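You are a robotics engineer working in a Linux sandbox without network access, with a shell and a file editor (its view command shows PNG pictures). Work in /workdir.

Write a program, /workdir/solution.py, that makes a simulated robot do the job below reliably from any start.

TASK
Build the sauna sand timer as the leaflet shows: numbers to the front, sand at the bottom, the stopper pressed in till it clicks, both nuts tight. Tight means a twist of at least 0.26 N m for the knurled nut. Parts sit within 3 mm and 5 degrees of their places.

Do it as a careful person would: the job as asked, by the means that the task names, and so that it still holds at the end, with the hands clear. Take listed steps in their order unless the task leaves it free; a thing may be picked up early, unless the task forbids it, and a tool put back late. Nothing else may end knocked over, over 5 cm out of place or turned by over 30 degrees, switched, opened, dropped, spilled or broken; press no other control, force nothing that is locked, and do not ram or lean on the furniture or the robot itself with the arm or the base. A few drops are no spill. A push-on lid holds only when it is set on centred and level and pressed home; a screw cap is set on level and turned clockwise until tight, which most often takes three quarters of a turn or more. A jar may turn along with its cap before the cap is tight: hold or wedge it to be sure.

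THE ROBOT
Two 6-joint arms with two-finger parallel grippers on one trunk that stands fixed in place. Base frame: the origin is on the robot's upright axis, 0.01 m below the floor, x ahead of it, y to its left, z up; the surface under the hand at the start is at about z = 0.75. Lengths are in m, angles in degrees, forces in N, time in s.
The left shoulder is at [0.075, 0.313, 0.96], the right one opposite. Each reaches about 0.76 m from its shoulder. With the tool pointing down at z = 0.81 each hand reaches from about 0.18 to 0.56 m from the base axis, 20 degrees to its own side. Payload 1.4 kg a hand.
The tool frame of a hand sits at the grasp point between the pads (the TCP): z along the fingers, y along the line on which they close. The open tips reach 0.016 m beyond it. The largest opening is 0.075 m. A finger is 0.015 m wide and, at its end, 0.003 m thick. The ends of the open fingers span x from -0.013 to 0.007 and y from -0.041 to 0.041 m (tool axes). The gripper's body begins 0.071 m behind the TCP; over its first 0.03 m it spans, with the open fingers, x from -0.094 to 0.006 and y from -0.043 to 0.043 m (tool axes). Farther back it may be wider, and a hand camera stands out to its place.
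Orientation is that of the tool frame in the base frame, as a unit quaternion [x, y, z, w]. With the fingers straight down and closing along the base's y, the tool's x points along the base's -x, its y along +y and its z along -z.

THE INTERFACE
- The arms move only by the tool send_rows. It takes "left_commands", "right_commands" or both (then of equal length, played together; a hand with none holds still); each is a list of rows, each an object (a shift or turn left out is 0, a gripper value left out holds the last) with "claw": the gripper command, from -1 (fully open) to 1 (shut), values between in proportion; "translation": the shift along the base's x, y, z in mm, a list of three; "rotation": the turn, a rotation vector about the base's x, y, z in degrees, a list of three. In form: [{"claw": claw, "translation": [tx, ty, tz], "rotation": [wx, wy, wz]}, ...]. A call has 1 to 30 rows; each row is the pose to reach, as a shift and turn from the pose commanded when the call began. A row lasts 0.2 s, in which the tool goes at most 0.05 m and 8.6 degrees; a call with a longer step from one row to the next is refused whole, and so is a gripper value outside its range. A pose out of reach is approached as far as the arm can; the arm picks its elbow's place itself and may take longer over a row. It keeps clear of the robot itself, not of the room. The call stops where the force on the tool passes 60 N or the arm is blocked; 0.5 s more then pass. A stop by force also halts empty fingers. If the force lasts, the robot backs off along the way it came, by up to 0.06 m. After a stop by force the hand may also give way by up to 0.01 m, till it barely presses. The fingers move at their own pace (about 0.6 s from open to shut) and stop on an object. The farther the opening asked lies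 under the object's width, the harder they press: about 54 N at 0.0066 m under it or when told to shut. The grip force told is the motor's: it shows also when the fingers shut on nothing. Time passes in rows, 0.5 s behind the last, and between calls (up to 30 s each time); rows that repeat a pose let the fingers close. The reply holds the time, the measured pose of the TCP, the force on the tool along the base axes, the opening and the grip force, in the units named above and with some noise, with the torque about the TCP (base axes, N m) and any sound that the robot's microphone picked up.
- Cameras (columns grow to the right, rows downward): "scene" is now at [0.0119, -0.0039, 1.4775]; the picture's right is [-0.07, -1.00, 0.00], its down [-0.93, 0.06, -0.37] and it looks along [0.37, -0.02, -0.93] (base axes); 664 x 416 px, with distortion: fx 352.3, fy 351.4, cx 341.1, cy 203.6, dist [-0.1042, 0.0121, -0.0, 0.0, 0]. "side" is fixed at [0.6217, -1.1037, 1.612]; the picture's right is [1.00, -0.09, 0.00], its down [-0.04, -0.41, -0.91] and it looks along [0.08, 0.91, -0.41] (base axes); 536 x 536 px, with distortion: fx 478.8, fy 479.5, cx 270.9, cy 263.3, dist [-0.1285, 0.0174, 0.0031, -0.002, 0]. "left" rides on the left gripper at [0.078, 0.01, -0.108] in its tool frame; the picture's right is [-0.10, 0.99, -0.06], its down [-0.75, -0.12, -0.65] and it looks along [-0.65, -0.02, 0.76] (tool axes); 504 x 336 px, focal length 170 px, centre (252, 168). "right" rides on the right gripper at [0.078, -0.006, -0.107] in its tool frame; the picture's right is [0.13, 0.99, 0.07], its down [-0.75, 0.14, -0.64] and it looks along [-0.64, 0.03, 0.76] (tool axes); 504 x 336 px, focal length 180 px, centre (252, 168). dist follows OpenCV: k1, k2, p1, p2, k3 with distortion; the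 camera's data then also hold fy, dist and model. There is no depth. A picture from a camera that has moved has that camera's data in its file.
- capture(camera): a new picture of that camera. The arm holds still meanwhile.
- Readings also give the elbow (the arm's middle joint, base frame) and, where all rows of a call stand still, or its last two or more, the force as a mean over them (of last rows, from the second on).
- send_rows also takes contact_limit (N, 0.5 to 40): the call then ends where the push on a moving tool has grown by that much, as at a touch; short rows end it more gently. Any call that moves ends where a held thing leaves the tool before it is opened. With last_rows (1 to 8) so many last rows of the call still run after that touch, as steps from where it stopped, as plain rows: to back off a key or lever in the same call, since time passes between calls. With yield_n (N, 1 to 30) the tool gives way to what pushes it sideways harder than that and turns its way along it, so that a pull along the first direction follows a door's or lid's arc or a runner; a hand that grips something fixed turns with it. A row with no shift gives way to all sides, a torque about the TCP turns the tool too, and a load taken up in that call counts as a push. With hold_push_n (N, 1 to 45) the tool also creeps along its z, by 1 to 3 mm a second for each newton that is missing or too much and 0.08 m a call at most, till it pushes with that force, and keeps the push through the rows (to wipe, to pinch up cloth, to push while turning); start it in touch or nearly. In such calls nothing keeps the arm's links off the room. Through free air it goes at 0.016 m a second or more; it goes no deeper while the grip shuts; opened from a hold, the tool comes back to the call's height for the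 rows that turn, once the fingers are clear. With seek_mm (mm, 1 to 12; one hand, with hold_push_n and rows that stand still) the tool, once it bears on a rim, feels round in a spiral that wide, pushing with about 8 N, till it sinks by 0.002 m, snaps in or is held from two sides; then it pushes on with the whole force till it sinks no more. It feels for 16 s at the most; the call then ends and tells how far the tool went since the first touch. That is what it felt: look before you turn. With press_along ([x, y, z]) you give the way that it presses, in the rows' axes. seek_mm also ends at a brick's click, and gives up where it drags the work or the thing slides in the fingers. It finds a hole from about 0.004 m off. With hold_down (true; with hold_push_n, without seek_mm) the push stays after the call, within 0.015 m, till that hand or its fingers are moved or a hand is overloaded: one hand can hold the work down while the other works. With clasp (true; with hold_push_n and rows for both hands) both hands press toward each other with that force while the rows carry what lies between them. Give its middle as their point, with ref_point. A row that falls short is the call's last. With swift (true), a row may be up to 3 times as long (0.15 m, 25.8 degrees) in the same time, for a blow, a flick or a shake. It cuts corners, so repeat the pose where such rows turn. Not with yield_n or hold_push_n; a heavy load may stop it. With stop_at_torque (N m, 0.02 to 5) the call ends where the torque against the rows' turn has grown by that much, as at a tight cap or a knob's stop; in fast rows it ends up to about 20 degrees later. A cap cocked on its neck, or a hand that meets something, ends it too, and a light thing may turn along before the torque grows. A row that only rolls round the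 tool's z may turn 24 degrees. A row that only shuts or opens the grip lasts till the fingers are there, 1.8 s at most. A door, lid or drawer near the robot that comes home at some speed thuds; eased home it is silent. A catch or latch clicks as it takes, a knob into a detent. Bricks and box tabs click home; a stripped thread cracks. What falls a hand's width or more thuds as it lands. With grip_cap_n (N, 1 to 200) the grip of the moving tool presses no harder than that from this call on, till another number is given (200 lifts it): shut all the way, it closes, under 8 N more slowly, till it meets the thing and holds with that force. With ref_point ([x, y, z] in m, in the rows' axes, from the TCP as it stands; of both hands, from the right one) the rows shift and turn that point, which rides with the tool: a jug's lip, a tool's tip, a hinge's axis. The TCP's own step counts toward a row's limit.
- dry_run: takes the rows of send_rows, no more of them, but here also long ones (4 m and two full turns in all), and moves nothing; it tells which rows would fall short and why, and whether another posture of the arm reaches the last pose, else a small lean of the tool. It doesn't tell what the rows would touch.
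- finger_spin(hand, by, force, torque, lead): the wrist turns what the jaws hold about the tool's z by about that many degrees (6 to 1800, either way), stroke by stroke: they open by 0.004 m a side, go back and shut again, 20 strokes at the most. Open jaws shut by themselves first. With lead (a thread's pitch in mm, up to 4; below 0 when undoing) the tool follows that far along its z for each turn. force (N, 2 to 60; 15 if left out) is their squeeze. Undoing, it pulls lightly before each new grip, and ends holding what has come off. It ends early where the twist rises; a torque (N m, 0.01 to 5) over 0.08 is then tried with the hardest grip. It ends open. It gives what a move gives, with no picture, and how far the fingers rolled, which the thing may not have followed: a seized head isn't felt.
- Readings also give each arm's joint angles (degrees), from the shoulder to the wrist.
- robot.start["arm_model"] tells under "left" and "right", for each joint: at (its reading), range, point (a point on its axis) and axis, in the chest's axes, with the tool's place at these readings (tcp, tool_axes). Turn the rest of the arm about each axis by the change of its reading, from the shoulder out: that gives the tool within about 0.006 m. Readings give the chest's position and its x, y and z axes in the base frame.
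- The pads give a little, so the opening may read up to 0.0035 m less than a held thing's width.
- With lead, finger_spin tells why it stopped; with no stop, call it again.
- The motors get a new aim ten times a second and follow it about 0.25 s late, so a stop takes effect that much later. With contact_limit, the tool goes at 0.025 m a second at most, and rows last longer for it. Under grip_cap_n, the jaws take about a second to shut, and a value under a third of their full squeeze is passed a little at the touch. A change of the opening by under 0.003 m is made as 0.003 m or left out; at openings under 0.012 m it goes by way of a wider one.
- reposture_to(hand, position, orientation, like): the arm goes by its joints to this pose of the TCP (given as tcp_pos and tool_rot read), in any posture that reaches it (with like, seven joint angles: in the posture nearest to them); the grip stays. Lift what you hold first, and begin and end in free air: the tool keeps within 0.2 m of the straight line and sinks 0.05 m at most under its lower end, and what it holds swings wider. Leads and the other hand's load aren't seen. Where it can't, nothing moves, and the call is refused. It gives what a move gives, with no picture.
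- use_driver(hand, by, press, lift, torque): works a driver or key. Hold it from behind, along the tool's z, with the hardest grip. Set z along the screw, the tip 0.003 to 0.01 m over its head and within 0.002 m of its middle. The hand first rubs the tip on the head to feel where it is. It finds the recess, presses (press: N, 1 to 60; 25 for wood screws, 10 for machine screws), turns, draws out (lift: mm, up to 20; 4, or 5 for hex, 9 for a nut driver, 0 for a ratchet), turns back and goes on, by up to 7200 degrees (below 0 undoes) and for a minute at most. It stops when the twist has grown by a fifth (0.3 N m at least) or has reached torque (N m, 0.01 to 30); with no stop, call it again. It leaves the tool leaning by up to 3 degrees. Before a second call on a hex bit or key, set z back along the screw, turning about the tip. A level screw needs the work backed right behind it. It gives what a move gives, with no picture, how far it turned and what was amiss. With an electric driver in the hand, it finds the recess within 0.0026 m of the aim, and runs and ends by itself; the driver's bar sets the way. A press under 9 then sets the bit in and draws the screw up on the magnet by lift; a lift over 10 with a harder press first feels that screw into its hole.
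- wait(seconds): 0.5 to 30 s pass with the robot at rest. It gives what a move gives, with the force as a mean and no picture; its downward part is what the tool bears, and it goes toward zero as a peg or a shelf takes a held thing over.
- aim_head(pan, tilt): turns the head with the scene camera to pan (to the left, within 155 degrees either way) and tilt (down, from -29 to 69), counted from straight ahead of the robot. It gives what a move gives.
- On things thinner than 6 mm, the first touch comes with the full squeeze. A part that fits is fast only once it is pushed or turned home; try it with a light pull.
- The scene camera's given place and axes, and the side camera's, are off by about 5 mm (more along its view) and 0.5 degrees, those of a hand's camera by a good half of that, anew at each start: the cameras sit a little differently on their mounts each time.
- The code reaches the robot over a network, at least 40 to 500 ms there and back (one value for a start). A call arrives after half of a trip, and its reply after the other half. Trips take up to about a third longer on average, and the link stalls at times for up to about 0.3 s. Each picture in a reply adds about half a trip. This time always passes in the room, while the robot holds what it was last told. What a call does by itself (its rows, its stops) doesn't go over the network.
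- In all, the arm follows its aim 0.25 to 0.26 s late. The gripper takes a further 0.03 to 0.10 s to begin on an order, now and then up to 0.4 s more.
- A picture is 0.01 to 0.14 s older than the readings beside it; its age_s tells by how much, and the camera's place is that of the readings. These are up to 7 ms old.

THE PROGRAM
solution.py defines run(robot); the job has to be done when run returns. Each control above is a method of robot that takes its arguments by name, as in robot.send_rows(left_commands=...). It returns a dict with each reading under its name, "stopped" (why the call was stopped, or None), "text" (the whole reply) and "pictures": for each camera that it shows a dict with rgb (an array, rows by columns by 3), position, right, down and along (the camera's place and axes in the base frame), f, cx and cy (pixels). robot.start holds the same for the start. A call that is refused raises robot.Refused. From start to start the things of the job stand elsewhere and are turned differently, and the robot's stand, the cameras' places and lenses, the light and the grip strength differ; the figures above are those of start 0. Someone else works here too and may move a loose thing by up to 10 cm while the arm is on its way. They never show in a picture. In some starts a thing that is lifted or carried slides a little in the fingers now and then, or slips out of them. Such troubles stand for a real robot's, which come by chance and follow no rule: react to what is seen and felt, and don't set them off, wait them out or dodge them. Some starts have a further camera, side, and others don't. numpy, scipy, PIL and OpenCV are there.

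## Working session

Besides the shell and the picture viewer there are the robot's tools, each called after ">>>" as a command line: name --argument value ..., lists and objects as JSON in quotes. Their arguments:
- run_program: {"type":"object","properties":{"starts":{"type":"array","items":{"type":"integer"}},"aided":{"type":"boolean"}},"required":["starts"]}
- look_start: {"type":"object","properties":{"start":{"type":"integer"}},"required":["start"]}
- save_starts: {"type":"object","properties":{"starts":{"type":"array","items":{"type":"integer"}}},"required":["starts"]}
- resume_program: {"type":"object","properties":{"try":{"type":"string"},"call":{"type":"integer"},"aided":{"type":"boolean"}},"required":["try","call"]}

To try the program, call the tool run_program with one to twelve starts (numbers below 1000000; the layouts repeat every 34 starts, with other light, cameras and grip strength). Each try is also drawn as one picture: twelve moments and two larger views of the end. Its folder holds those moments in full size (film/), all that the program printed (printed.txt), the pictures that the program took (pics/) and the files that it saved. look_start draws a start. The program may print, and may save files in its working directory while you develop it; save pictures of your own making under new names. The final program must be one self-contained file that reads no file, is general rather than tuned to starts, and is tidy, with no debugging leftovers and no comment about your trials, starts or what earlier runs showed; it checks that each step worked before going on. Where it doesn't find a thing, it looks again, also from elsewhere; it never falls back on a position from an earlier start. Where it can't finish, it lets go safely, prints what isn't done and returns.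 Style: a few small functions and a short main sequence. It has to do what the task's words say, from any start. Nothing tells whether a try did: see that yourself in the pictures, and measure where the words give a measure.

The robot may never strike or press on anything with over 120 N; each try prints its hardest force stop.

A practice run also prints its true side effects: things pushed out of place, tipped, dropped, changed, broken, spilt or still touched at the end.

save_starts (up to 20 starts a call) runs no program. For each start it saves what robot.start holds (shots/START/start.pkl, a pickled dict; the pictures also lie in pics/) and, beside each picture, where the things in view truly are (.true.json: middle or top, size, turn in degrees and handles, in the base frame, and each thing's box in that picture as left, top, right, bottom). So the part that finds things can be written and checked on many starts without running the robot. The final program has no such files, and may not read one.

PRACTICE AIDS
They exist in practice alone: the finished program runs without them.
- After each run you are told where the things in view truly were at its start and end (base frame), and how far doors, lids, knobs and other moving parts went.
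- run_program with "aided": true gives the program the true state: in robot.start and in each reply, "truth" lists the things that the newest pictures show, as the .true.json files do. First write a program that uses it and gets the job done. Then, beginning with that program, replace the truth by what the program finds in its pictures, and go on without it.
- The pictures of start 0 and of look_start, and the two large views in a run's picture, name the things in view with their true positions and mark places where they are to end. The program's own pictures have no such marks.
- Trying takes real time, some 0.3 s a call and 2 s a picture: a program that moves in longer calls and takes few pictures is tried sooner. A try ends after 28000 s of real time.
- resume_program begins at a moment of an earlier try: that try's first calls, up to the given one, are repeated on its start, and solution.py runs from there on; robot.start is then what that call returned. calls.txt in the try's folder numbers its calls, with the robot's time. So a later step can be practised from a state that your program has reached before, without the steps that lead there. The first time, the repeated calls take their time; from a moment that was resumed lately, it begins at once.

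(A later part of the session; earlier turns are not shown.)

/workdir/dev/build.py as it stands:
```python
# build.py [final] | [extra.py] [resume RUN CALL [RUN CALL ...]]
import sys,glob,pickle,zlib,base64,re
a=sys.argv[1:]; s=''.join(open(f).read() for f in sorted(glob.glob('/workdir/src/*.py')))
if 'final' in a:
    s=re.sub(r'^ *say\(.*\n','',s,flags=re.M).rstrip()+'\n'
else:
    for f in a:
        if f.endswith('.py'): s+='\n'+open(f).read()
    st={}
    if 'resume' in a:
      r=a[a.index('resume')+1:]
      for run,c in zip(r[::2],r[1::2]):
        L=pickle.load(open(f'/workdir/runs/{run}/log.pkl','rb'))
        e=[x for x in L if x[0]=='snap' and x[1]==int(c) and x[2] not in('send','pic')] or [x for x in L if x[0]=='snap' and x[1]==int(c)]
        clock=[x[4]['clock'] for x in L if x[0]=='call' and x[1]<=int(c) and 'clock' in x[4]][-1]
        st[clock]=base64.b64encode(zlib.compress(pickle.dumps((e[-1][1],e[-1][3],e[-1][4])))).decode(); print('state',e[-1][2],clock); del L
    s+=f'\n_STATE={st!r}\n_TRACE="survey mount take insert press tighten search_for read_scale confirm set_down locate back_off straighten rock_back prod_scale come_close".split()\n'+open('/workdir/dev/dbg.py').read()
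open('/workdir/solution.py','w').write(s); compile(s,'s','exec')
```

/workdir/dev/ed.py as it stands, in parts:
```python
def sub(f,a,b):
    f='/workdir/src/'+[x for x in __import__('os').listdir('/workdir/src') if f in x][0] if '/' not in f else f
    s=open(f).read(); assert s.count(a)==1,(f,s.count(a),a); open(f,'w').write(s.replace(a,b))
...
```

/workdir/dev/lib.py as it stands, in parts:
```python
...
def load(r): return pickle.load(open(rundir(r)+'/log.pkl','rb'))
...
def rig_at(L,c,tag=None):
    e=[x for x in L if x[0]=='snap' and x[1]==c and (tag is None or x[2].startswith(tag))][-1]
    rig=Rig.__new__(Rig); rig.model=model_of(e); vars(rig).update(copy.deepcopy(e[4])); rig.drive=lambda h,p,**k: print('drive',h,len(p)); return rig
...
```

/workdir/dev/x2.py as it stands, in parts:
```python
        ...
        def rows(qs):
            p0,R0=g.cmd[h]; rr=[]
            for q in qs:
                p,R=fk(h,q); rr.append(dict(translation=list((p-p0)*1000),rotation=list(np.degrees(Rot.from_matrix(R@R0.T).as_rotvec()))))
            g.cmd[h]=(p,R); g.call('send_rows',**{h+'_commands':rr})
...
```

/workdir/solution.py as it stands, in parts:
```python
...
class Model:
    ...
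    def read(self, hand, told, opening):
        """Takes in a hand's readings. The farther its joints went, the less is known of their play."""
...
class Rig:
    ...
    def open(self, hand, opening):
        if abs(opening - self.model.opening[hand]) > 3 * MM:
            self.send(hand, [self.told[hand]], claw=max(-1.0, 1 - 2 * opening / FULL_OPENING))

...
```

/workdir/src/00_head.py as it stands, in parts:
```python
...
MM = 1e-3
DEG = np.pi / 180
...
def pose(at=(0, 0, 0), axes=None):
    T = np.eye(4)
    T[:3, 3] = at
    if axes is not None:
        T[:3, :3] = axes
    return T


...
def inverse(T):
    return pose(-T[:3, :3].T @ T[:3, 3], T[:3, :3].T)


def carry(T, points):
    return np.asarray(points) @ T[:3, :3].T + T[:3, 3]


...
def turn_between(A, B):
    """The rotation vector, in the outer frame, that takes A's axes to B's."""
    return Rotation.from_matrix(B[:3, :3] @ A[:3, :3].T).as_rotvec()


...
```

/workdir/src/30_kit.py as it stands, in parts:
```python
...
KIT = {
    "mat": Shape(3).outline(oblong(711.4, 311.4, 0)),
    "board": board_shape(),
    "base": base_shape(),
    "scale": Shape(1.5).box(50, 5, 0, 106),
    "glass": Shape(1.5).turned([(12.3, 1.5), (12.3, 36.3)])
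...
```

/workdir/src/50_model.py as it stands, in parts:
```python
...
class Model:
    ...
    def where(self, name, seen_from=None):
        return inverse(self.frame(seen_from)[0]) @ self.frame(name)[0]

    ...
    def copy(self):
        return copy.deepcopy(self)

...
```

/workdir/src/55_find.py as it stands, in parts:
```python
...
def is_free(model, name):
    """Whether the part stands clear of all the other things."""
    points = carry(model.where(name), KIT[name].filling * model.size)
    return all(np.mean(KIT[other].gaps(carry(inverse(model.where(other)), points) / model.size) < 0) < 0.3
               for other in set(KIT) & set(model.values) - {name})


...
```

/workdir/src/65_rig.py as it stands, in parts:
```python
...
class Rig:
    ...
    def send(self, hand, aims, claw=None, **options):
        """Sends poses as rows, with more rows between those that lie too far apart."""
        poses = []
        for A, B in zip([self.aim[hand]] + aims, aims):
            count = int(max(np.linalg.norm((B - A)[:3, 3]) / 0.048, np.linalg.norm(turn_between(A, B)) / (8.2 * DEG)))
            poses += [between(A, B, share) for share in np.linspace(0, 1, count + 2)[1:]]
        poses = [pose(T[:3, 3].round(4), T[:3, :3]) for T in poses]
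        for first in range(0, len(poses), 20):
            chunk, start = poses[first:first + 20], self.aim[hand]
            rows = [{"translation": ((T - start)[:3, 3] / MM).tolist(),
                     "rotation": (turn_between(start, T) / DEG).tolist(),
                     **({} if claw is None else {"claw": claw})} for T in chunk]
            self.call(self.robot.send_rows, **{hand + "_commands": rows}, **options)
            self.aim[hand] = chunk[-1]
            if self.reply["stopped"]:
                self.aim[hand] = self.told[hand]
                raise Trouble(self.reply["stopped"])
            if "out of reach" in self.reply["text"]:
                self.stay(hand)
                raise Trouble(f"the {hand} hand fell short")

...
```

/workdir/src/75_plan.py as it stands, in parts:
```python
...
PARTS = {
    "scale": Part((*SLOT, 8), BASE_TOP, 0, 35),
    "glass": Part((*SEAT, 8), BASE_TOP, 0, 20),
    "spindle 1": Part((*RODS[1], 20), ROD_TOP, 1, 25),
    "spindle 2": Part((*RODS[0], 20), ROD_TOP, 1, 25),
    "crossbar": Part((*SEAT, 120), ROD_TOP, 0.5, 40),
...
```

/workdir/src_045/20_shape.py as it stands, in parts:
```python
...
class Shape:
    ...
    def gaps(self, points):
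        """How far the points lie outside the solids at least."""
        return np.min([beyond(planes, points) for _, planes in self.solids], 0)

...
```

```bash
cd /workdir; grep -v 'trial\|   settle\|confirm' runs/050_start50/log.txt | sed -n 88,190p | cut -c1-200; cat dev/tr.py dev/cmp.py | head -60
```

```text
[121] ! mount scale no hand can take the scale to its place
[121] > back_off
[122] > mount glass 5.8 min
[126] missing scale 0.15
[126] > locate scale
[126] < locate scale False
[126] > take glass
[126] grip glass left 0.99 0.99 25.58 50.0
[131] sight glass 0.56 0.57 51.91 52.48
[134] sight glass 0.53 0.55 52.89 54.33
[137] width 25.58 31.6 0.0
[137] ! take glass the fingers missed the glass
[137] ! mount glass the fingers missed the glass
[137] > back_off
[139] > mount glass 6.4 min
[143] missing scale 0.19
[143] > locate scale
[143] < locate scale False
[143] > search_for glass
[155] > locate glass
[155] < locate glass False
[163] > locate glass
[163] < locate glass False
[173] > locate glass
[173] < locate glass False
[183] > locate glass
[183] < locate glass False
[193] > locate glass
[193] < locate glass True
[193] > take glass
[193] grip glass right 0.9 0.9 25.63 26.0
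[198] sight glass 0.2 0.27 17.31 22.43
[198] SHIFTED glass (-3.2 -6.9 0.1) (0.0 -0.4 1.3)
[201] sight glass 0.24 0.26 26.94 29.98
[205] width 25.63 30.0 0.0
[205] ! take glass the fingers missed the glass
[205] ! mount glass the fingers missed the glass
[205] > back_off
[207] > mount glass 9.3 min
[211] missing scale 0.21
[211] > locate scale
[211] < locate scale True
[211] > search_for glass
[221] > locate glass
[221] < locate glass True
[221] > take glass
[221] ! take glass no hand can take the glass to its place
[221] ! mount glass no hand can take the glass to its place
[221] > back_off
[221] > mount glass 10.3 min
[223] > search_for glass
[231] > locate glass
[231] < locate glass True
[231] > take glass
[231] grip glass right 0.92 0.92 25.64 34.0
[235] sight glass 0.04 0.15 3.66 12.74
[235] ! take glass the glass is no longer there
[235] ! mount glass the glass is no longer there
[235] > back_off
[237] > mount spindle 1 11.1 min
[240] > take spindle 1
[240] grip spindle 1 right 0.99 0.99 20.71 50.0
[245] sight spindle 1 0.78 0.77 52.9 52.24
[248] sight spindle 1 0.78 0.79 51.81 51.08
[252] width 20.71 21.8 0.0
[255] held (-2.7 -0.2 0.3) (0.2 -1.0 -0.1) at (-260.3 -83.5 6.0)
[255] sight spindle 1 0.7 0.69 47.81 45.13
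[255] spin 1.0
[259] ! mount spindle 1 DROPPED
[259] > back_off
[260] > mount spindle 1 11.7 min
[264] > search_for spindle 1
[276] > locate spindle 1
[276] < locate spindle 1 True
[276] > take spindle 1
[276] grip spindle 1 right 1.0 1.0 20.72 50.0
[281] sight spindle 1 0.77 0.78 51.39 52.88
[284] sight spindle 1 0.71 0.7 46.31 45.92
[286] width 20.72 19.5 22.7
[289] held (-1.1 0.1 0.3) (0.4 -0.4 -0.4) at (-251.2 -89.7 5.7)
[289] sight spindle 1 0.72 0.68 47.21 44.21
[289] spin 1.0
[289] > insert spindle 1
[291] view 3.62
[297] held (-1.1 0.2 -0.1) (0.3 -0.4 -0.4) at (0.1 -1.0 132.4)
[297] sight spindle 1 0.61 0.59 63.67 63.03
[301] held (-1.1 0.2 -0.1) (0.4 -0.4 -0.3) at (-0.1 0.4 129.6)
[301] sight spindle 1 0.6 0.59 63.81 61.79
[302] tap (0.0 0.0 0.0) (-0.3 0.1 2.0) (-0.1 -0.1 -0.2) (-1.1 -0.1 1.0)
[303]    lower (-0.4 0.2 117.7) 4.94 (0.7 -0.4 0.1)
[304]    lower (0.1 0.4 110.7) 6.94 (0.4 -0.6 4.7)
[305]    lower (2.6 0.7 81.9) 5.31 (0.9 0.5 1.0)
[306]    lower (2.5 -0.2 59.3) 9.68 (0.1 -0.2 0.4)
[307]    lower (0.7 -0.8 28.7) 6.14 (0.8 0.2 0.4)
[308]    lower (0.3 -0.8 1.7) 6.12 (0.1 0.0 0.1)
[309]    lower (0.2 -0.7 -0.9) 5.52 (0.4 1.1 1.5)
[314] sight spindle 1 0.71 0.7 82.59 81.28
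[314] placed True (56.3 -3.3 19.9) (0.1 -0.0) base (-0.1 33.0 0.0)
[314] > mount spindle 2 13.9 min
[319] > take spindle 2
[319] grip spindle 2 left 0.97 0.97 20.71 50.0
[323] sight spindle 2 0.68 0.67 56.3 55.43
[326] sight spindle 2 0.81 0.82 63.95 66.18
# tr.py RUN first last thing hand
from lib import *
r,a,b,n,h=sys.argv[1:6]
for e in load(r):
    if e[0]=='call' and int(a)<=e[1]<=int(b):
        t=[x for x in e[4].get('truth') or [] if n in x['name']]
        if e[2]=='capture': print(e[1],e[3]['camera'],*[(x['centre'],x['yaw'],x['tilt'],x['foot_top_z']) for x in t])
        elif h!='-': print(e[1],e[2],*[e[4][h+k] for k in ('_gripper_width','_ft_force','_tcp_pos')])
# cmp.py RUN first last name : model vs truth at each picture
from lib import *
np.set_printoptions(precision=0,suppress=True,linewidth=200)
L=load(sys.argv[1]); a=sys.argv[2:]
for lo,hi,n in zip(a[::3],a[1::3],a[2::3]):
  print('--',n); last=None
  for c,pic,s,tr in views(L):
    if int(lo)<=c<=int(hi) and tr:
        m=model_of(s); T=m.where(n); mid=carry(T,KIT[n].middle*m.size)
        ts=[t for t in tr if kind(n) in t['name'].split()]
        if not ts: continue
        t=min(ts,key=lambda t:np.linalg.norm(t['centre']-mid)); p=pic()
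        row=(t['centre'],t['tilt'],m.parents[n],int(np.arccos(T[2,2].clip(-1,1))/DEG))
        if row!=last: print(c,p.camera,t['centre'],t['yaw'],'tilt',t['tilt'],'| model',m.parents[n],(mid-t['centre'])/MM,'tilt',row[3],f'{sighting(m,[p],n):.2f}')
        last=row
```

```bash
cd /workdir; grep 'trial glass' runs/050_start50/log.txt | head -40 | cut -c1-200; cat src/30_kit.py
```

```text
[155]   trial glass 0.06 0.56 (0.2 0.3) False (-187.2 89.1 59.8) (-0.0 -0.0 1.0)
[155]   trial glass 0.06 0.56 (0.2 0.3) False (-187.1 89.1 59.7) (-0.0 -0.0 1.0)
[155]   trial glass 0.06 0.56 (0.2 0.3) False (-187.1 89.1 59.7) (-0.0 -0.0 1.0)
[155]   trial glass 0.06 0.04 (0.2 0.1) False (-205.2 144.6 10.4) (-0.2 1.0 -0.0)
[155]   trial glass 0.06 0.04 (0.2 0.1) False (-205.2 144.6 10.4) (-0.2 1.0 -0.0)
[155]   trial glass 0.06 0.04 (0.2 0.0) False (-208.8 143.2 11.4) (-0.2 1.0 -0.0)
[155]   trial glass 0 0.57 (0.2 0.3) False (-187.1 89.0 60.0) (-0.0 0.0 1.0)
[155]   trial glass 0 0.57 (0.2 0.3) False (-187.1 89.0 59.9) (-0.0 0.0 1.0)
[155]   trial glass 0 0.57 (0.2 0.3) False (-187.2 89.0 60.1) (-0.0 0.0 1.0)
[155]   trial glass 0 0.56 (0.2 0.3) False (-187.2 89.1 59.8) (-0.0 -0.0 1.0)
[155]   trial glass 0 0.56 (0.2 0.3) False (-187.2 89.0 60.0) (-0.0 0.0 1.0)
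[155]   trial glass 0 0.17 (0.2 0.1) True (-213.3 126.7 29.8) (-0.6 0.8 0.1)
[155]   trial glass 0 0.56 (0.2 0.3) False (-187.1 89.0 60.0) (-0.0 0.0 1.0)
[163]   trial glass 0.06 0.5 (0.2 0.3) False (-187.0 89.5 59.0) (0.0 -0.0 1.0)
[163]   trial glass 0.06 0.51 (0.2 0.3) False (-187.0 89.5 59.0) (0.0 -0.0 1.0)
[163]   trial glass 0.06 0.51 (0.2 0.3) False (-187.0 89.6 58.9) (0.0 -0.0 1.0)
[163]   trial glass 0.06 0.26 (0.2 0.2) False (-142.7 97.4 14.2) (1.0 -0.1 0.0)
[163]   trial glass 0.06 0.21 (0.2 0.2) False (-200.3 129.2 12.3) (-0.3 1.0 0.0)
[163]   trial glass 0.06 0.27 (0.2 0.2) False (-144.0 99.7 12.2) (1.0 -0.0 -0.0)
[163]   trial glass 0 0.51 (0.2 0.3) False (-187.0 89.4 59.2) (0.0 -0.0 1.0)
[163]   trial glass 0 0.51 (0.2 0.3) False (-187.0 89.4 59.2) (0.0 -0.0 1.0)
[163]   trial glass 0 0.51 (0.2 0.3) False (-187.0 89.5 59.1) (0.0 -0.0 1.0)
[163]   trial glass 0 0.51 (0.2 0.3) False (-186.9 89.4 59.3) (0.0 -0.0 1.0)
[163]   trial glass 0 0.28 (0.2 0.2) False (-142.5 94.0 19.7) (1.0 -0.1 0.1)
[163]   trial glass 0 0.23 (0.2 0.2) False (-149.1 112.9 10.1) (0.8 0.5 -0.2)
[163]   trial glass 0 0.51 (0.2 0.3) False (-187.0 89.4 59.3) (0.0 -0.0 1.0)
[173]   trial glass 0.06 0.52 (0.2 0.2) False (-187.9 89.2 59.2) (0.0 -0.0 1.0)
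[173]   trial glass 0.06 0.52 (0.2 0.2) False (-188.1 89.1 59.0) (0.0 -0.0 1.0)
[173]   trial glass 0.06 0.07 (0.2 0.1) False (-186.5 135.4 12.2) (0.3 1.0 0.0)
[173]   trial glass 0.06 0.08 (0.2 0.1) False (-202.8 134.1 13.9) (-0.2 1.0 0.0)
[173]   trial glass 0.06 0.03 (0.1 0.1) False (-191.5 53.3 12.7) (0.1 -1.0 0.0)
[173]   trial glass 0.06 0.12 (0.1 0.1) False (-139.3 98.1 13.3) (1.0 -0.1 0.0)
[173]   trial glass 0 0.51 (0.2 0.2) False (-187.6 89.0 59.7) (-0.0 -0.0 1.0)
[173]   trial glass 0 0.51 (0.2 0.2) False (-187.5 89.0 59.8) (-0.0 0.0 1.0)
[173]   trial glass 0 0.19 (0.2 0.1) True (-138.2 83.8 33.0) (1.0 -0.1 -0.0)
[173]   trial glass 0 0.19 (0.2 0.1) True (-137.8 83.4 33.0) (1.0 -0.1 0.0)
[173]   trial glass 0 0.18 (0.2 0.1) True (-138.7 84.6 31.7) (1.0 -0.1 0.0)
[173]   trial glass 0 0.11 (0.2 0.1) False (-202.7 132.5 7.0) (-0.3 0.9 -0.2)
[173]   trial glass 0 0.52 (0.2 0.2) False (-187.6 89.0 59.4) (-0.0 0.0 1.0)
[183]   trial glass 0.06 0.02 (0.2 0.1) False (-181.5 63.4 12.6) (0.3 -1.0 0.0)
# ---------------------------------------------------------------- the kit and the hands
# Sizes in mm for a kit of size 1. Each thing's frame sits in the middle of its foot;
# on the board and the base, x runs to the robot's right and y away from it.

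RODS = ((-56, -3), (56, -3))
SEAT, SLOT = (0, -3), (0, 20.2)
BASE_TOP, ROD_TOP = 20, 146.4
JIG, GLASS_HOLDER, SCALE_HOLDER = (0, 33.5), (-190, 90.5), (-300, 90.5)
SPINDLE_PEGS, WASHER_PEGS, RAILS = ((-290, -50), (-190, -50)), ((240, 0), (310, 0)), ((210, 97), (280, 97))


def mirrored(half):
    """A whole profile from its lower half."""
    return half + [(r, 2 * half[-1][1] - z) for r, z in half[-2::-1]]


def board_shape():
    board = Shape(3).outline(oblong(711.4, 311.4, 0))
    for side in (1, -1):
        board.box(12, 46, 0, 8.7, (side * 81.7, JIG[1]))
        for row in (1, -1):
            board.box(40, 12, 0, 8.7, (side * 55, JIG[1] + row * 37.7))
    for spindle_peg, washer_peg, rail in zip(SPINDLE_PEGS, WASHER_PEGS, RAILS):
        board.turned([(3.6, 0), (3.6, 30)], spindle_peg, 16).turned([(7, 0), (7, 8)], washer_peg, 16)
        board.box(10, 60, 0, 8, rail)
    return board.box(50, 50, 0, 15.9, GLASS_HOLDER).box(70, 30, 0, 15.8, SCALE_HOLDER)


def base_shape():
    base = Shape(1.5).box(150, 62, 0, BASE_TOP)
    for rod in RODS:
        base.turned([(3.95, BASE_TOP), (3.95, ROD_TOP - 2.6), (3.1, ROD_TOP)], rod, 24)
    return base.outline(circle(13.55, BASE_TOP, SEAT)).outline(oblong(50.9, 6, BASE_TOP, SLOT))


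def crossbar_shape():
    crossbar = Shape(1.5).box(150, 44, 0, 14).outline(circle(13.9, 14)).outline(circle(19.2, 14))
    crossbar.solids.clear()
    for side in (1, -1):
        crossbar.outline(circle(4.6, 14, (side * 56, 0)))
        for length, width, at in ((62, 44, (side * 44, 0)), (28, 8, (0, side * 18))):
            crossbar.solid(np.vstack([oblong(length, width, z, at) for z in (0, 14)]))
    return crossbar


def finger_shape(side):
    finger, mirror = Shape(), np.array([1, side, 1])
    for line in ([(7.3, 0, 14), (7.3, 1.7, 12.6), (7.1, 6.3, -12.2), (7.9, 12.5, -29.2), (7.8, 20.6, -48.2)],
                 [(10.3, 20, -54.2), (12.6, 18.8, -60.2)],
                 [(-4.6, 0, 15.8), (-18.6, 0, -0.2), (-31.6, 0, -21.2), (-39.9, 0, -34.2)]):
        finger.edges(line[:-1] * mirror, line[1:] * mirror, [(1, 0, 0), (1, 0, 0)])
    finger.solid([(7.3, 0, 14), (7.3, 2, 13), (-4.6, 0, 15.8), (-4.6, 2, 15.8), (-18.6, 0, 0),
                  (7.3, 0, -13), (7.3, 6.5, -13), (-27, 0, -13), (-27, 6.5, -13)] * mirror)
    return finger.solid([(7.3, 0, -11), (7.3, 6, -11), (-25, 0, -11), (-25, 6, -11), (8, 21, -50),
                         (11, 0, -71), (11, 20, -71), (-75, 0, -71), (-75, 24, -71)] * mirror)


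def palm_shape():
    palm = Shape(4).box(102, 96, -101, -71, (-44, 0))
    return palm.hull(np.vstack([circle(34, z, (-44, 0), 8) for z in (-100, -200)]))


def camera_shape():
    return Shape(3).box(32, 46, -135, -100, (88, 0)).box(100, 30, -145, -115, (40, 0))


def leaflet_shape():
    """The room in which the leaflet may stand behind the board."""
    return Shape(8).hull([(x, y, z) for x in (-300, 300) for y, z in ((195, 0), (265, 255), (300, 255), (300, 0))])


SPINDLE = Shape(1.5).turned(mirrored([(10.5, 0), (10.5, 11.8), (8.15, 16.2), (10.44, 21), (8.66, 27.3),
                                      (10.41, 40), (10.5, 50)])).outline(circle(4.4, 100))
WASHER = Shape(1.2).turned([(12, 0), (12, 4.3)]).outline(circle(4.4, 4.3))
NUT = Shape(1.2).turned([(13, 0), (13, 13), (11.4, 15.4), (5.5, 18)])
KIT = {
    "mat": Shape(3).outline(oblong(711.4, 311.4, 0)),
    "board": board_shape(),
    "base": base_shape(),
    "scale": Shape(1.5).box(50, 5, 0, 106),
    "glass": Shape(1.5).turned([(12.3, 1.5), (12.3, 36.3)])
                       .turned(mirrored([(13, 0), (13, 40.2), (6.7, 52), (2.9, 58)]), opaque=False),
    "spindle 1": SPINDLE, "spindle 2": SPINDLE,
    "crossbar": crossbar_shape(),
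    "stopper": Shape(1.5).turned([(12.6, 0), (13.3, 7), (17, 7), (17, 19.8), (13.8, 23)]),
    "washer 1": WASHER, "washer 2": WASHER,
    "nut 1": NUT, "nut 2": NUT,
}
PINCH, FINGERTIP = pose((0, 0, 0.008)), pose((0.007, 0, 0.014))
FINGER = {side: finger_shape(side) for side in (1, -1)}
FINGERS = {f"{hand} finger {side}": (hand, side) for hand in HANDS for side in (1, -1)}
FINGER_CLOUD = np.vstack([finger.cloud for finger in FINGER.values()])
PALM, CAMERA, LEAFLET = palm_shape(), camera_shape(), leaflet_shape()
CHEST = Shape(8).box(40, 800, 860, 960, (140, 0))
SHAPES = {**KIT, **{name: FINGER[side] for name, (_, side) in FINGERS.items()}, "left": PALM, "right": PALM}
```

```bash
cd /workdir; cat src/20_shape.py src/40_picture.py; cat dev/lib.py
```

```text
# ---------------------------------------------------------------- shapes

class Shape:
    """A rigid thing as points on its edges and as convex solids. Sizes are given in mm."""

    def __init__(self, spacing=2.0):
        self.spacing = spacing
        self.points, self.runs, self.faces = np.zeros((0, 3)), np.zeros((0, 3)), np.zeros((0, 2, 3))
        self.sharp = np.zeros(0, bool)
        self.solids = []

    def edges(self, starts, ends, faces, sharp=True, spacing=None):
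        starts, ends = np.asarray(starts, float), np.asarray(ends, float)
        lengths = np.linalg.norm(ends - starts, axis=1)
        counts = np.maximum(1, np.round(lengths / (spacing or self.spacing))).astype(int)
        edge = np.repeat(np.arange(len(starts)), counts)
        runs = (ends - starts)[edge] / counts[edge, None]
        steps = np.concatenate([np.arange(n) + 0.5 for n in counts])
        self.points = np.vstack([self.points, (starts[edge] + runs * steps[:, None]) * MM])
        self.runs = np.vstack([self.runs, runs * MM])
        self.faces = np.vstack([self.faces, np.broadcast_to(faces, (len(starts), 2, 3))[edge]])
        self.sharp = np.append(self.sharp, np.full(len(edge), sharp))
        return self

    def solid(self, corners):
        hull = ConvexHull(np.asarray(corners) * MM)
        self.solids.append((hull.points[hull.vertices], np.unique(hull.equations.round(6), axis=0)))
        return self

    def hull(self, corners, sharp=True, spacing=None):
        hull = ConvexHull(corners)
        ends, faces = [], []
        for i, neighbours in enumerate(hull.neighbors):
            for corner, j in enumerate(neighbours):
                pair = hull.equations[[i, j], :3]
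                if i < j and pair[0] @ pair[1] < 0.99999:
                    ends.append(hull.points[np.delete(hull.simplices[i], corner)])
                    faces.append(pair)
        ends = np.array(ends)
        return self.edges(ends[:, 0], ends[:, 1], faces, sharp, spacing).solid(corners)

    def box(self, length, width, low, high, at=(0, 0), spacing=None):
        return self.hull(np.vstack([oblong(length, width, z, at) for z in (low, high)]), True, spacing)

    def outline(self, corners, spacing=None):
        """The rim of a hole or patch on a face that looks up."""
        return self.edges(corners, np.roll(corners, -1, 0), [UP, UP], True, spacing)

    def turned(self, profile, at=(0, 0), sides=32, opaque=True):
        """A body of revolution from (radius, height) pairs, foot first."""
        rings = [circle(r, z, at, sides) for r, z in profile]
        outward = unit(circle(1, 0, sides=sides) + np.roll(circle(1, 0, sides=sides), -1, 0))
        slopes = unit(np.diff([(0, profile[0][1]), *profile, (0, profile[-1][1])], axis=0))
        normals = [outward * dz - UP * dr for dr, dz in slopes]
        for i, ring in enumerate(rings):
            self.edges(ring, np.roll(ring, -1, 0), np.stack(normals[i:i + 2], 1),
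                       slopes[i] @ slopes[i + 1] < 0.5)
        for low, high, normal in zip(rings, rings[1:], normals[1:]):
            if high[0, 2] > low[0, 2]:
                self.edges(low, high, np.stack([np.roll(normal, 1, 0), normal], 1), False)
                if opaque:
                    self.solid(np.vstack([low[::2], high[::2]]))
        return self

    def gaps(self, points):
        """How far the points lie outside the solids at least."""
        return np.min([beyond(planes, points) for _, planes in self.solids], 0)

    @cached_property
    def corners(self):
        return np.vstack([corners for corners, _ in self.solids])

    @cached_property
    def bounds(self):
        """The planes of the box round the whole thing."""
        points = np.vstack([self.points, self.corners])
        return np.column_stack([np.vstack([np.eye(3), -np.eye(3)]), np.append(-points.max(0), points.min(0))])

    @cached_property
    def middle(self):
        return (self.points.min(0) + self.points.max(0)) / 2

    @cached_property
    def filling(self):
        """Points inside the solids."""
        step = 2.5 * self.spacing * MM
        lines = [np.linspace(low, high, int((high - low) / step) + 2)[1:-1]
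                 for low, high in zip(self.corners.min(0), self.corners.max(0))]
        grid = np.stack(np.meshgrid(*lines), -1).reshape(-1, 3)
        return grid[self.gaps(grid) < -1.5 * MM]

    @cached_property
    def cloud(self):
        """Points that stand for the whole thing where room is checked."""
        points = np.vstack([self.corners, self.points, self.filling])
        return points[np.unique((points / (2 * self.spacing * MM)).round(), axis=0, return_index=True)[1]]


def beyond(planes, points):
    return (planes[:, :3] @ points.T + planes[:, 3:]).max(0)


def circle(radius, z, at=(0, 0), sides=32):
    a = np.arange(sides) * 2 * np.pi / sides
    return np.column_stack([at[0] + radius * np.cos(a), at[1] + radius * np.sin(a), np.full(sides, z)])


def oblong(length, width, z, at=(0, 0)):
    return np.array([(at[0] + i * length / 2, at[1] + j * width / 2, z)
                     for i, j in ((-1, -1), (1, -1), (1, 1), (-1, 1))])


# ---------------------------------------------------------------- pictures

def sample(image, uv):
    """The image's values at any array of pixel positions."""
    flat = uv.reshape(-1, 2).astype(np.float32)
    grid = np.resize(flat, (len(flat) // 1024 + 1, 1024, 2))
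    values = cv2.remap(image, grid, None, cv2.INTER_LINEAR, borderMode=cv2.BORDER_REPLICATE)
    return values.reshape(-1, *image.shape[2:])[:len(flat)].reshape(uv.shape[:-1] + image.shape[2:])


class Picture:
    """One picture with its lens, and its edges."""

    def __init__(self, camera, shot):
        self.camera = camera
        self.rgb = shot["rgb"].astype(np.float32)
        self.size = np.array(self.rgb.shape[1::-1])
        axes = Rotation.from_matrix(np.column_stack([shot["right"], shot["down"], shot["along"]]))
        self.told_pose = pose(shot["position"], axes.as_matrix())
        self.over_board = None
        self.focal = np.array([shot["f"], shot.get("fy", shot["f"])])
        self.centre = np.array([shot["cx"], shot["cy"]]) - 0.5
        self.distortion = shot.get("dist")
        self.smooth = cv2.GaussianBlur(self.rgb, (0, 0), 0.6)
        self.grains = {0: self.edge_directions()}
        red, green, blue = np.log(self.smooth + 8).transpose(2, 0, 1)
        self.tint = np.dstack([red - green, blue - green, green])

    def edge_directions(self):
        """Per pixel, the doubled angle of the edge as a vector that is 1 long at a clear edge."""
        light = cv2.GaussianBlur(self.rgb.mean(2), (0, 0), 2)[..., None] + 40
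        gx, gy = (cv2.Scharr(self.smooth, -1, *d) / 32 / light for d in ((1, 0), (0, 1)))
        xx, yy, xy = (gx * gx).sum(2), (gy * gy).sum(2), (gx * gy).sum(2)
        grain = np.dstack([xx - yy, 2 * xy]) / (xx + yy + 0.05 ** 2)[..., None]
        grain[[0, -1]] = grain[:, [0, -1]] = 0
        return grain

    def project(self, points):
        """Pixels of points that are given in the camera's frame."""
        flat = points[..., :2] / np.maximum(points[..., 2:], 1e-3)
        if self.distortion is not None:
            k1, k2, p1, p2, k3 = self.distortion
            x, y = flat[..., :1], flat[..., 1:]
            r = x * x + y * y
            flat = (flat * (1 + k1 * r + k2 * r ** 2 + k3 * r ** 3 + 2 * p1 * y + 2 * p2 * x)
                    + r * [p2, p1])
        return flat * self.focal + self.centre

    def rays(self, uv):
        flat = (np.asarray(uv, float).reshape(-1, 2) - self.centre) / self.focal
        if self.distortion is not None:
            flat = cv2.undistortPoints(flat[:, None], np.eye(3), np.array(self.distortion, float))[:, 0]
        return np.column_stack([flat, np.ones(len(flat))])

    def shows(self, uv, margin=3):
        return ((uv > margin) & (uv < self.size - 1 - margin)).all(-1)

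    def match(self, uv, normals, blur=0):
        """How well the picture's edges at these pixels run across the normals, from -1 to 1."""
        if blur not in self.grains:
            self.grains[blur] = cv2.GaussianBlur(self.grains[0], (0, 0), blur)
        found = sample(self.grains[blur], uv)
        x, y = normals[..., 0], normals[..., 1]
        return found[..., 0] * (x * x - y * y) + found[..., 1] * 2 * x * y

    def mat_edge(self, uv, normals, blur):
        """How much cooler the colour is on the mat's side of these pixels than on the table's."""
        warmth = cv2.GaussianBlur(self.tint[..., 0].clip(-0.15, 0.25), (0, 0), blur)
        return 3 * (sample(warmth, uv - normals * blur) - sample(warmth, uv + normals * blur))

    def edges_across(self, uv, normals, reach, count=4):
        """The clearest edges along each normal: their offsets in pixels, and their strengths."""
        steps = np.arange(-reach - 1, reach + 1.1, 0.5)
        lines = uv[:, None] + steps[:, None] * normals[:, None]
        along = (normals[:, ::-1] * [1, -1])[:, None]
        colours = sum(sample(self.smooth, lines + shift * along) for shift in (-0.8, 0, 0.8)) / 3
        slope = np.linalg.norm(colours[:, 2:] - colours[:, :-2], axis=2)
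        before, peak, after = slope[:, :-2], slope[:, 1:-1], slope[:, 2:]
        offsets = steps[2:-2] + 0.25 * (after - before) / np.maximum(2 * peak - before - after, 1e-6)
        contrast = peak / (colours[:, 2:-2].mean(2) + 40)
        strengths = (np.clip(self.match(lines[:, 2:-2], normals[:, None]), 0, 1) ** 2
                     * contrast / (contrast + 0.1) * ((peak > before) & (peak >= after)))
        best = np.argsort(-strengths, axis=1)[:, :count]
        return (np.clip(np.take_along_axis(offsets, best, 1), -2 * reach, 2 * reach),
                np.take_along_axis(strengths, best, 1))


import sys; sys.path.insert(0,'/workdir/dev')
from u import *
import time
say=print
for _f in sorted(glob.glob('/workdir/src/*.py')): exec(compile(open(_f).read(),_f,'exec'))
def tpose(o,h): return pose(o[h+'_tcp_pos'],Rotation.from_quat(o[h+'_tool_rot']).as_matrix())
def draw(m,p,names,s=3,box=None):
    im=cv2.resize((255*(p.rgb[...,::-1]/255)**.7).astype(np.uint8),None,fx=s,fy=s,interpolation=cv2.INTER_CUBIC)
    for o in m.outlines([p],names):
        for u in o.uv: cv2.circle(im,tuple((((u+.5)*s-.5)*16).astype(int)),8 if s<4 else 20,(255,0,255),-1,cv2.LINE_AA,4)
    if box is not None:
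        c=p.project(carry(inverse(m.camera_frame(p)[0]),box[0]))*s; im=cv2.getRectSubPix(im,box[1],tuple(np.round(c)+.5))
    return im if p.camera=='scene' else im[::-1,::-1].copy()

def rundir(r): return sorted(glob.glob(f'/workdir/runs/{r}'))[-1] if '_' in r else sorted(glob.glob(f'/workdir/runs/*_start{r}'))[-1]
def load(r): return pickle.load(open(rundir(r)+'/log.pkl','rb'))
def model_of(e):
    m=Model(); vars(m).update(copy.deepcopy(e[3])); return m
def views(L):
    "call number, picture, and the model as it was when the arm next moved"
    for i,e in enumerate(L):
        if e[0]=='call' and e[2]=='capture':
            s=next((x for x in L[i:] if x[0]=='snap' and x[2] in('send','end')),None)
            yield e[1],(lambda e=e:Picture(e[3]['camera'],e[4]['pictures'][e[3]['camera']])),s,e[4].get('truth')
def true_err(m,TT):
    out={}
    for n in KIT:
        c=[T for t,T in TT.items() if kind(t)==kind(n)]
        if n in m.values and c and n not in('board','base'):
            E=m.where(n,'base'); out[n]=min(((E[:3,3]-(inverse(TT['base'])@T)[:3,3])*1000 for T in c),key=np.linalg.norm)
    return out
def rig_at(L,c,tag=None):
    e=[x for x in L if x[0]=='snap' and x[1]==c and (tag is None or x[2].startswith(tag))][-1]
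    rig=Rig.__new__(Rig); rig.model=model_of(e); vars(rig).update(copy.deepcopy(e[4])); rig.drive=lambda h,p,**k: print('drive',h,len(p)); return rig
def why(rig,hand,T):
    model,room,load=rig.model,Room(rig.model,hand),rig.load(hand)
    gap=lambda at,l=load: room.gap(lifted(at,-SAG),model.opening[hand],l)
    print('ends',[(e[:3,3],gap(e),gap(e,None)) for e in (model.where(hand),T)])
    for height in room.floor+np.arange(0.05,0.4,0.04):
        path=route(model,hand,T,height); print(round(height-room.floor,2),[int(1000*gap(model.hand_at(hand,j))) for j in path])
```

```bash
cd /workdir/dev; cat ed.py; cat > /tmp/e.py <<'EOF'
from ed import *
sub('rig', '''                     "rotation": (turn_between(start, T) / DEG).tolist(),
                     **({} if claw is None else {"claw": claw})} for T in chunk]
''', '''                     "rotation": (turn_between(start, T) / DEG).tolist()} for T in chunk]
            if claw is not None:
                rows.append({**rows[-1], "claw": claw})
''')
sub('rig', '"""Sends poses as rows, with more rows between those that lie too far apart."""', '"""Sends poses as rows, with more rows between those that lie too far apart, and then works the fingers."""')
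sub('find', 'points = carry(model.where(name), KIT[name].filling * model.size)\n    return all(', 'points = carry(model.where(name), KIT[name].cloud * model.size)\n    return all(')
EOF
PYTHONPATH=. python /tmp/e.py
cat > t_free.py <<'EOF'
from lib import *
L=load('050_start50'); m=rig_at(L,20).model
def fr(m,name):
    pts=carry(m.where(name),KIT[name].cloud*m.size)
    return {o:round(float(np.mean(KIT[o].gaps(carry(inverse(m.where(o)),pts)/m.size)<0)),2) for o in set(KIT)&set(m.values)-{name}}
for n in PARTS: print(n,{k:v for k,v in fr(m,n).items() if v})
for a,b in (('nut 1','nut 2'),('washer 1','washer 2'),('spindle 1','spindle 2'),('nut 1','stopper'),('stopper','nut 1'),('glass','spindle 1'),('spindle 1','glass')):
  for d in (0.3,1,3):
    t=m.copy(); t.values[a]=t.values[b]@pose((d*MM,0,d*MM/3)); print(a,b,d,fr(t,a)[b],end=' | ')
  print()
EOF
export OMP_NUM_THREADS=1 OPENBLAS_NUM_THREADS=1; python t_free.py
```

```text
def sub(f,a,b):
    f='/workdir/src/'+[x for x in __import__('os').listdir('/workdir/src') if f in x][0] if '/' not in f else f
    s=open(f).read(); assert s.count(a)==1,(f,s.count(a),a); open(f,'w').write(s.replace(a,b))
def redef(f,start,end,new):
    "replaces from the text `start` up to (not including) the text `end`"
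    f='/workdir/src/'+[x for x in __import__('os').listdir('/workdir/src') if f in x][0]
    s=open(f).read(); assert s.count(start)==1,(f,s.count(start),start); i=s.index(start); j=s.index(end,i+1) if end else len(s); open(f,'w').write(s[:i]+new+s[j:])
scale {'board': 0.18}
glass {'board': 0.19}
spindle 1 {}
spindle 2 {}
crossbar {}
stopper {}
washer 1 {}
washer 2 {}
nut 1 {}
nut 2 {}
nut 1 nut 2 0.3 0.53 | nut 1 nut 2 1 0.57 | nut 1 nut 2 3 0.55 | 
washer 1 washer 2 0.3 0.46 | washer 1 washer 2 1 0.49 | washer 1 washer 2 3 0.46 | 
spindle 1 spindle 2 0.3 0.53 | spindle 1 spindle 2 1 0.58 | spindle 1 spindle 2 3 0.54 | 
nut 1 stopper 0.3 0.82 | nut 1 stopper 1 0.86 | nut 1 stopper 3 0.88 | 
stopper nut 1 0.3 0.33 | stopper nut 1 1 0.31 | stopper nut 1 3 0.29 | 
glass spindle 1 0.3 0.27 | glass spindle 1 1 0.27 | glass spindle 1 3 0.3 | 
spindle 1 glass 0.3 0.33 | spindle 1 glass 1 0.33 | spindle 1 glass 3 0.28 | 
```

```bash
cd /workdir/dev; cat > /tmp/e.py <<'EOF'
from ed import *
sub('find', '/ model.size) < 0) < 0.3', '/ model.size) < 0) < 0.25')
EOF
PYTHONPATH=. python /tmp/e.py; cd ..; ls runs | tr '\n' ' '; echo; cat runs/*/log.txt | grep -o '> take .*' | sort | uniq -c; grep -H 'slipped out\|leaves the tool\|left the\|thud' runs/*/log.txt | grep -v '! mount' | cut -c1-200 | head -40; df -h /workdir | tail -1
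```

```text
018_start28 018_start29 019_start28 019_start29 020_start29 021_start28 022_start28 023_start28 024_start28 025_start28 026_start28 027_start28 028_start28 030_start1 030_start28 037_start28 038_start1 038_start28 039_start1 039_start28 040_start1 040_start28 041_start1 042_start28 043_start1 044_start28 045_start46 045_start47 046_start48 046_start49 047_start40 047_start80 048_start40 048_start80 049_start40 050_start50 050_start53 a_1 a_28 b_1 b_28 
     40 > take crossbar
     23 > take glass
     14 > take nut 1
      5 > take nut 2
     41 > take scale
     22 > take spindle 1
     21 > take spindle 2
     15 > take stopper
     11 > take washer 1
      6 > take washer 2
runs/018_start28/log.txt:[406] ! watch left the left hand has no clear way
runs/018_start29/log.txt:[389] ! watch left the left hand fell short
runs/019_start28/log.txt:[293] ! watch left the left hand fell short
runs/025_start28/log.txt:[810] TEXT ['stopped in row 1 (right hand): the held thing left the tool; the commanded pose is now the measured one']
runs/025_start28/log.txt:<run_path>.Trouble: stopped in row 1 (right hand): the held thing left the tool; the commanded pose is now the measured one
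runs/043_start1/log.txt:[241] TEXT ['stopped in row 18 (left hand): the held thing left the tool; the commanded pose is now the measured one']
runs/043_start1/log.txt:<run_path>.Trouble: stopped in row 18 (left hand): the held thing left the tool; the commanded pose is now the measured one
runs/045_start47/log.txt:[261] TEXT ['stopped in row 6 (left hand): the held thing left the tool; the commanded pose is now the measured one']
runs/045_start47/log.txt:[261] ! insert crossbar stopped in row 6 (left hand): the held thing left the tool; the commanded pose is now the measured one
runs/045_start47/log.txt:[712] TEXT ['stopped in row 8 (left hand): the held thing left the tool; the commanded pose is now the measured one']
runs/045_start47/log.txt:[725] TEXT ['stopped in row 13 (left hand): the held thing left the tool; the commanded pose is now the measured one']
runs/046_start48/log.txt:[211] TEXT ['stopped in row 12 (left hand): the held thing left the tool; the commanded pose is now the measured one']
runs/046_start48/log.txt:[211] ! take spindle 1 stopped in row 12 (left hand): the held thing left the tool; the commanded pose is now the measured one
runs/048_start80/log.txt:[292] TEXT ['heard: thud', 'stopped in row 7 (left hand): the held thing left the tool; the commanded pose is now the measured one']
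runs/048_start80/log.txt:[292] ! insert crossbar stopped in row 7 (left hand): the held thing left the tool; the commanded pose is now the measured one
runs/048_start80/log.txt:[299] ! insert crossbar the crossbar has slipped out
runs/050_start50/log.txt:[82] ! insert scale the scale has slipped out
runs/050_start50/log.txt:[578] TEXT ['heard: thud']
runs/050_start53/log.txt:[528] ! set_down crossbar the crossbar has slipped out
/dev/vda        252G  6.0G   76G   8% /
```

```bash
cd /workdir; for x in "043_start1 241" "045_start47 261" "046_start48 211" "048_start80 292"; do set -- $x; echo == $1; grep -v '   settle\|confirm' runs/$1/log.txt | grep -B7 -A3 "^\[$2\] TEXT" | cut -c1-170; done; cd dev;  export OMP_NUM_THREADS=1 OPENBLAS_NUM_THREADS=1; python tr.py 048_start80 283 300 crossbar left; python tr.py 045_start47 254 268 crossbar left
```

```text
== 043_start1
[238] prod 0.68 left (0.9 0.2 -0.3) (-31.8 7.7 76.9)
[241] TEXT ['stopped in row 18 (left hand): the held thing left the tool; the commanded pose is now the measured one']
[241] Traceback (most recent call last):
  File "solution.py", line 1946, in run
    try: _run(_Spy(robot))
== 045_start47
[250] sight crossbar 0.89 0.9 156.39 157.53
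[253] sight crossbar 0.87 0.88 137.46 139.11
[257] width 42.83 42.2 34.0
[260] held (-1.2 -0.5 -0.5) (0.0 -0.3 -0.4) at (220.3 71.5 -87.8)
[260] sight crossbar 0.84 0.84 126.76 126.82
[260] spin 0.94
[260] > insert crossbar
[261] TEXT ['stopped in row 6 (left hand): the held thing left the tool; the commanded pose is now the measured one']
[261] ! insert crossbar stopped in row 6 (left hand): the held thing left the tool; the commanded pose is now the measured one
[261] ! mount crossbar stopped in row 6 (left hand): the held thing left the tool; the commanded pose is now the measured one
[261] > back_off
== 046_start48
[196] > locate spindle 1
[196] < locate spindle 1 True
[196] > take spindle 1
[196] grip spindle 1 left 0.71 0.71 19.75 26.0
[200] sight spindle 1 0.9 0.91 50.93 50.87
[203] sight spindle 1 0.9 0.9 61.01 61.07
[210] width 19.75 21.8 20.6
[211] TEXT ['stopped in row 12 (left hand): the held thing left the tool; the commanded pose is now the measured one']
[211] ! take spindle 1 stopped in row 12 (left hand): the held thing left the tool; the commanded pose is now the measured one
[211] ! mount spindle 1 stopped in row 12 (left hand): the held thing left the tool; the commanded pose is now the measured one
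[211] > back_off
== 048_start80
[281] sight crossbar 0.86 0.86 118.8 119.03
[284] sight crossbar 0.82 0.81 94.06 93.67
[288] width 43.02 42.3 39.1
[291] held (-0.3 0.3 0.4) (0.2 0.0 0.3) at (93.5 -123.7 -91.6)
[291] sight crossbar 0.64 0.64 64.81 64.9
[291] spin 0.92
[291] > insert crossbar
[292] TEXT ['heard: thud', 'stopped in row 7 (left hand): the held thing left the tool; the commanded pose is now the measured one']
[292] ! insert crossbar stopped in row 7 (left hand): the held thing left the tool; the commanded pose is now the measured one
[292] ! mount crossbar stopped in row 7 (left hand): the held thing left the tool; the commanded pose is now the measured one
[292] > back_off
283 wait 0.0593 [0.4, -0.1, 0.7] [0.4356, -0.0269, 0.7804]
284 left ([0.442, -0.055, 0.764], 99.0, 0, [0.757, 0.771])
285 send_rows 0.0673 [0.1, -0.5, 1.3] [0.4351, -0.0269, 0.7794]
286 send_rows 0.0673 [-0.7, -0.4, 0.8] [0.4357, -0.025, 0.7714]
287 send_rows 0.0673 [-0.2, -0.1, 0.2] [0.4365, -0.0267, 0.7717]
288 send_rows 0.0423 [-0.7, 0.7, 2.6] [0.4371, -0.0273, 0.7713]
289 send_rows 0.0423 [-0.6, -0.1, -1.2] [0.4318, -0.0232, 0.7989]
290 wait 0.0423 [0.0, 0.6, -2.1] [0.4318, -0.0232, 0.7988]
291 left ([0.437, -0.051, 0.79], 99.0, 2, [0.781, 0.799])
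292 send_rows 0.0032 [0.0, -0.1, -0.1] [0.4317, -0.0216, 0.9431]
293 send_rows 0.0 [-0.4, -0.3, -1.1] [0.4313, -0.0208, 0.9715]
294 send_rows 0.0 [-3.3, 1.2, 0.4] [0.5371, 0.0908, 0.938]
295 send_rows 0.0 [-2.1, -0.4, -0.7] [0.5371, 0.0908, 0.9381]
296 send_rows 0.0 [0.6, 0.7, 0.2] [0.538, 0.0903, 0.9255]
297 wait 0.0 [0.0, 0.5, 0.8] [0.538, 0.0903, 0.9255]
298 left ([0.433, -0.05, 0.764], 100.0, 0, [0.757, 0.771])
299 right ([0.433, -0.05, 0.764], 100.0, 0, [0.757, 0.771])
300 send_rows 0.0 [-3.3, -0.5, -0.6] [0.5384, 0.0904, 0.9668]
254 send_rows 0.0583 [0.0, 0.9, 0.2] [0.5334, -0.0638, 0.7941]
255 send_rows 0.0583 [-0.1, 0.7, 0.6] [0.5344, -0.064, 0.7945]
256 send_rows 0.0583 [-1.0, 0.0, 0.4] [0.5336, -0.0643, 0.7968]
257 send_rows 0.0422 [-0.1, -1.0, 0.4] [0.535, -0.0649, 0.7975]
258 send_rows 0.0422 [0.1, 1.1, -1.6] [0.5315, -0.0609, 0.8198]
259 wait 0.0422 [-0.5, -0.5, -1.8] [0.5319, -0.0614, 0.8207]
260 left ([0.56, -0.062, 0.794], -30.0, 2, [0.785, 0.804])
261 send_rows 0.0 [1.1, 0.4, 0.3] [0.5323, -0.0602, 0.932]
262 send_rows 0.0 [1.1, -0.6, 0.6] [0.5344, -0.058, 0.9802]
263 send_rows 0.0 [2.0, 1.0, 1.5] [0.4507, 0.4661, 1.0113]
264 send_rows 0.0 [0.4, 0.4, 0.9] [0.306, 0.5447, 1.0019]
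265 wait 0.0 [1.2, 1.1, 0.8] [0.3055, 0.5445, 1.0019]
266 scene ([0.543, -0.044, 0.773], -30.0, 7, [0.759, 0.788])
267 send_rows 0.0 [1.1, 0.7, 0.5] [0.3055, 0.5445, 1.0019]
268 wait 0.0 [1.1, 0.4, 1.3] [0.3055, 0.5445, 1.0019]
```

```bash
cd /workdir/dev; python build.py final; cd ..; wc solution.py; python - <<'EOF'
import ast,re,collections
s=open('/workdir/solution.py').read(); t=ast.parse(s)
names=[n.name for n in ast.walk(t) if isinstance(n,(ast.FunctionDef,ast.ClassDef))]
for n in t.body:
    if isinstance(n,ast.Assign):
        names+= [x.id for tg in n.targets for x in ast.walk(tg) if isinstance(x,ast.Name)]
c=collections.Counter(re.findall(r'\w+',s))
print([n for n in names if c[n]<2])
for i,l in enumerate(s.split('\n'),1):
    if len(l)>120: print(i,len(l),l[:100])
print(sorted(((n.end_lineno-n.lineno+1,n.name) for n in ast.walk(t) if isinstance(n,ast.FunctionDef)),reverse=True)[:12])
print('nodoc',[n.name for n in ast.walk(t) if isinstance(n,ast.FunctionDef) and not ast.get_docstring(n) and n.end_lineno-n.lineno>5])
EOF
python -m pyflakes solution.py; grep -n 'rays(\|\.lag(\|heading(' solution.py; cat src/10_arm.py
```

```text
  2134  12476 100472 solution.py
['heading', 'rays', 'lag']
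1408 121     return HOLDS[kind(name)] + [Hold((above * side, 0, z), width, 90 + 90 * side + np.arange(-40, 41
1648 125     """Which face of the scale shows (1 for the front), how clear its print is, and how much whiter 
1671 124     """Sees how the held part lies in the fingers. Pictures of it much alike must not add up, so eac
1748 121     """Lowers the held part toward a pose, in steps that grow, till it meets something. Gives the he
1840 124     short = sum(room.gap(lifted(T, height), model.opening[hand] + SWEEP) < 0 for height in np.arange
[(32, 'locate'), (31, 'tighten'), (28, 'take'), (27, 'way_to'), (24, 'view_pose'), (24, 'press'), (22, 'route'), (22, 'frame'), (21, 'send'), (21, 'search'), (20, 'feel_in'), (19, 'easiest')]
nodoc ['board_shape', 'crossbar_shape', 'finger_shape', 'survey', 'choose_stopover', 'take', 'straighten', 'run', 'edges', 'hull', '__init__', '__init__', 'camera_frame', '__init__', '__init__', 'take_in', 'crowding']
97:def heading(T):
413:    def rays(self, uv):
# ---------------------------------------------------------------- the arms' geometry

JOINT_LOW = np.array([-148, -88, 2, -88, 2, -118]) * DEG
JOINT_HIGH = np.array([173, 118, 175, 88, 178, 118]) * DEG
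SHOULDER_OUT, UPPER_ARM, FOREARM, ELBOW_RISE, WRIST = 0.02, 0.264, 0.245, 0.06, 0.074
WRIST_TO_TCP = np.array([0.044, 0.0, 0.1663])
FULL_OPENING = 0.075


def arm_root(hand):
    return np.array([0.06, 0.3 * SIDE[hand], 0.96])


def arm_frames(hand, q):
    """The tool's pose, and each joint's point and axis."""
    s = SIDE[hand]
    links = ((arm_root(hand), 2, -s, 0), ((SHOULDER_OUT, 0, 0), 1, 1, 0),
             ((0, 0, UPPER_ARM), 1, 1, np.pi / 2), ((FOREARM, 0, ELBOW_RISE), 1, 1, 0),
             ((WRIST, 0, 0), 2, s, np.pi / 2), ((0, 0, 0), 0, -s, 0))
    T, points, axes = np.eye(4), [], []
    for angle, (offset, axis, sign, zero) in zip(q, links):
        T = T @ pose(offset) @ turn(axis, sign * (angle - zero))
        points.append(T[:3, 3])
        axes.append(sign * T[:3, axis])
    return T @ turn(1, np.pi / 2) @ pose(WRIST_TO_TCP), np.array(points), np.array(axes)


def corner_angle(a, b, opposite):
    return np.arccos(max(-1, min(1, (a * a + b * b - opposite * opposite) / (2 * a * b))))


def joint_angles(hand, T):
    """The joint angles for a tool pose, and how much of the arm's length is left over."""
    s, z = SIDE[hand], T[:3, 2]
    wrist = carry(T, -WRIST_TO_TCP) - arm_root(hand)
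    swing = np.arctan2(wrist[1], wrist[0])
    ahead, beside = turn(2, swing)[:3, :2].T
    pitch = np.arctan2(-z[2], z @ ahead)
    lean = np.arcsin(np.clip(z @ beside, -1, 1))
    out = wrist @ ahead - SHOULDER_OUT - WRIST * np.cos(pitch)
    rise = wrist[2] + WRIST * np.sin(pitch)
    a, b, d = UPPER_ARM, np.hypot(FOREARM, ELBOW_RISE), np.hypot(out, rise)
    shoulder = np.arctan2(out, rise) - corner_angle(a, d, b)
    elbow = np.pi - corner_angle(a, b, d) + np.arctan2(ELBOW_RISE, FOREARM)
    y = (turn(2, swing) @ turn(1, pitch) @ turn(2, lean))[:3, :3].T @ T[:3, 1]
    q = [-s * swing, shoulder, elbow, pitch - shoulder - elbow + np.pi / 2,
         np.pi / 2 + s * lean, -s * np.arctan2(y[2], y[1])]
    return np.array(q), a + b - d
python3.13: No module named pyflakes
```

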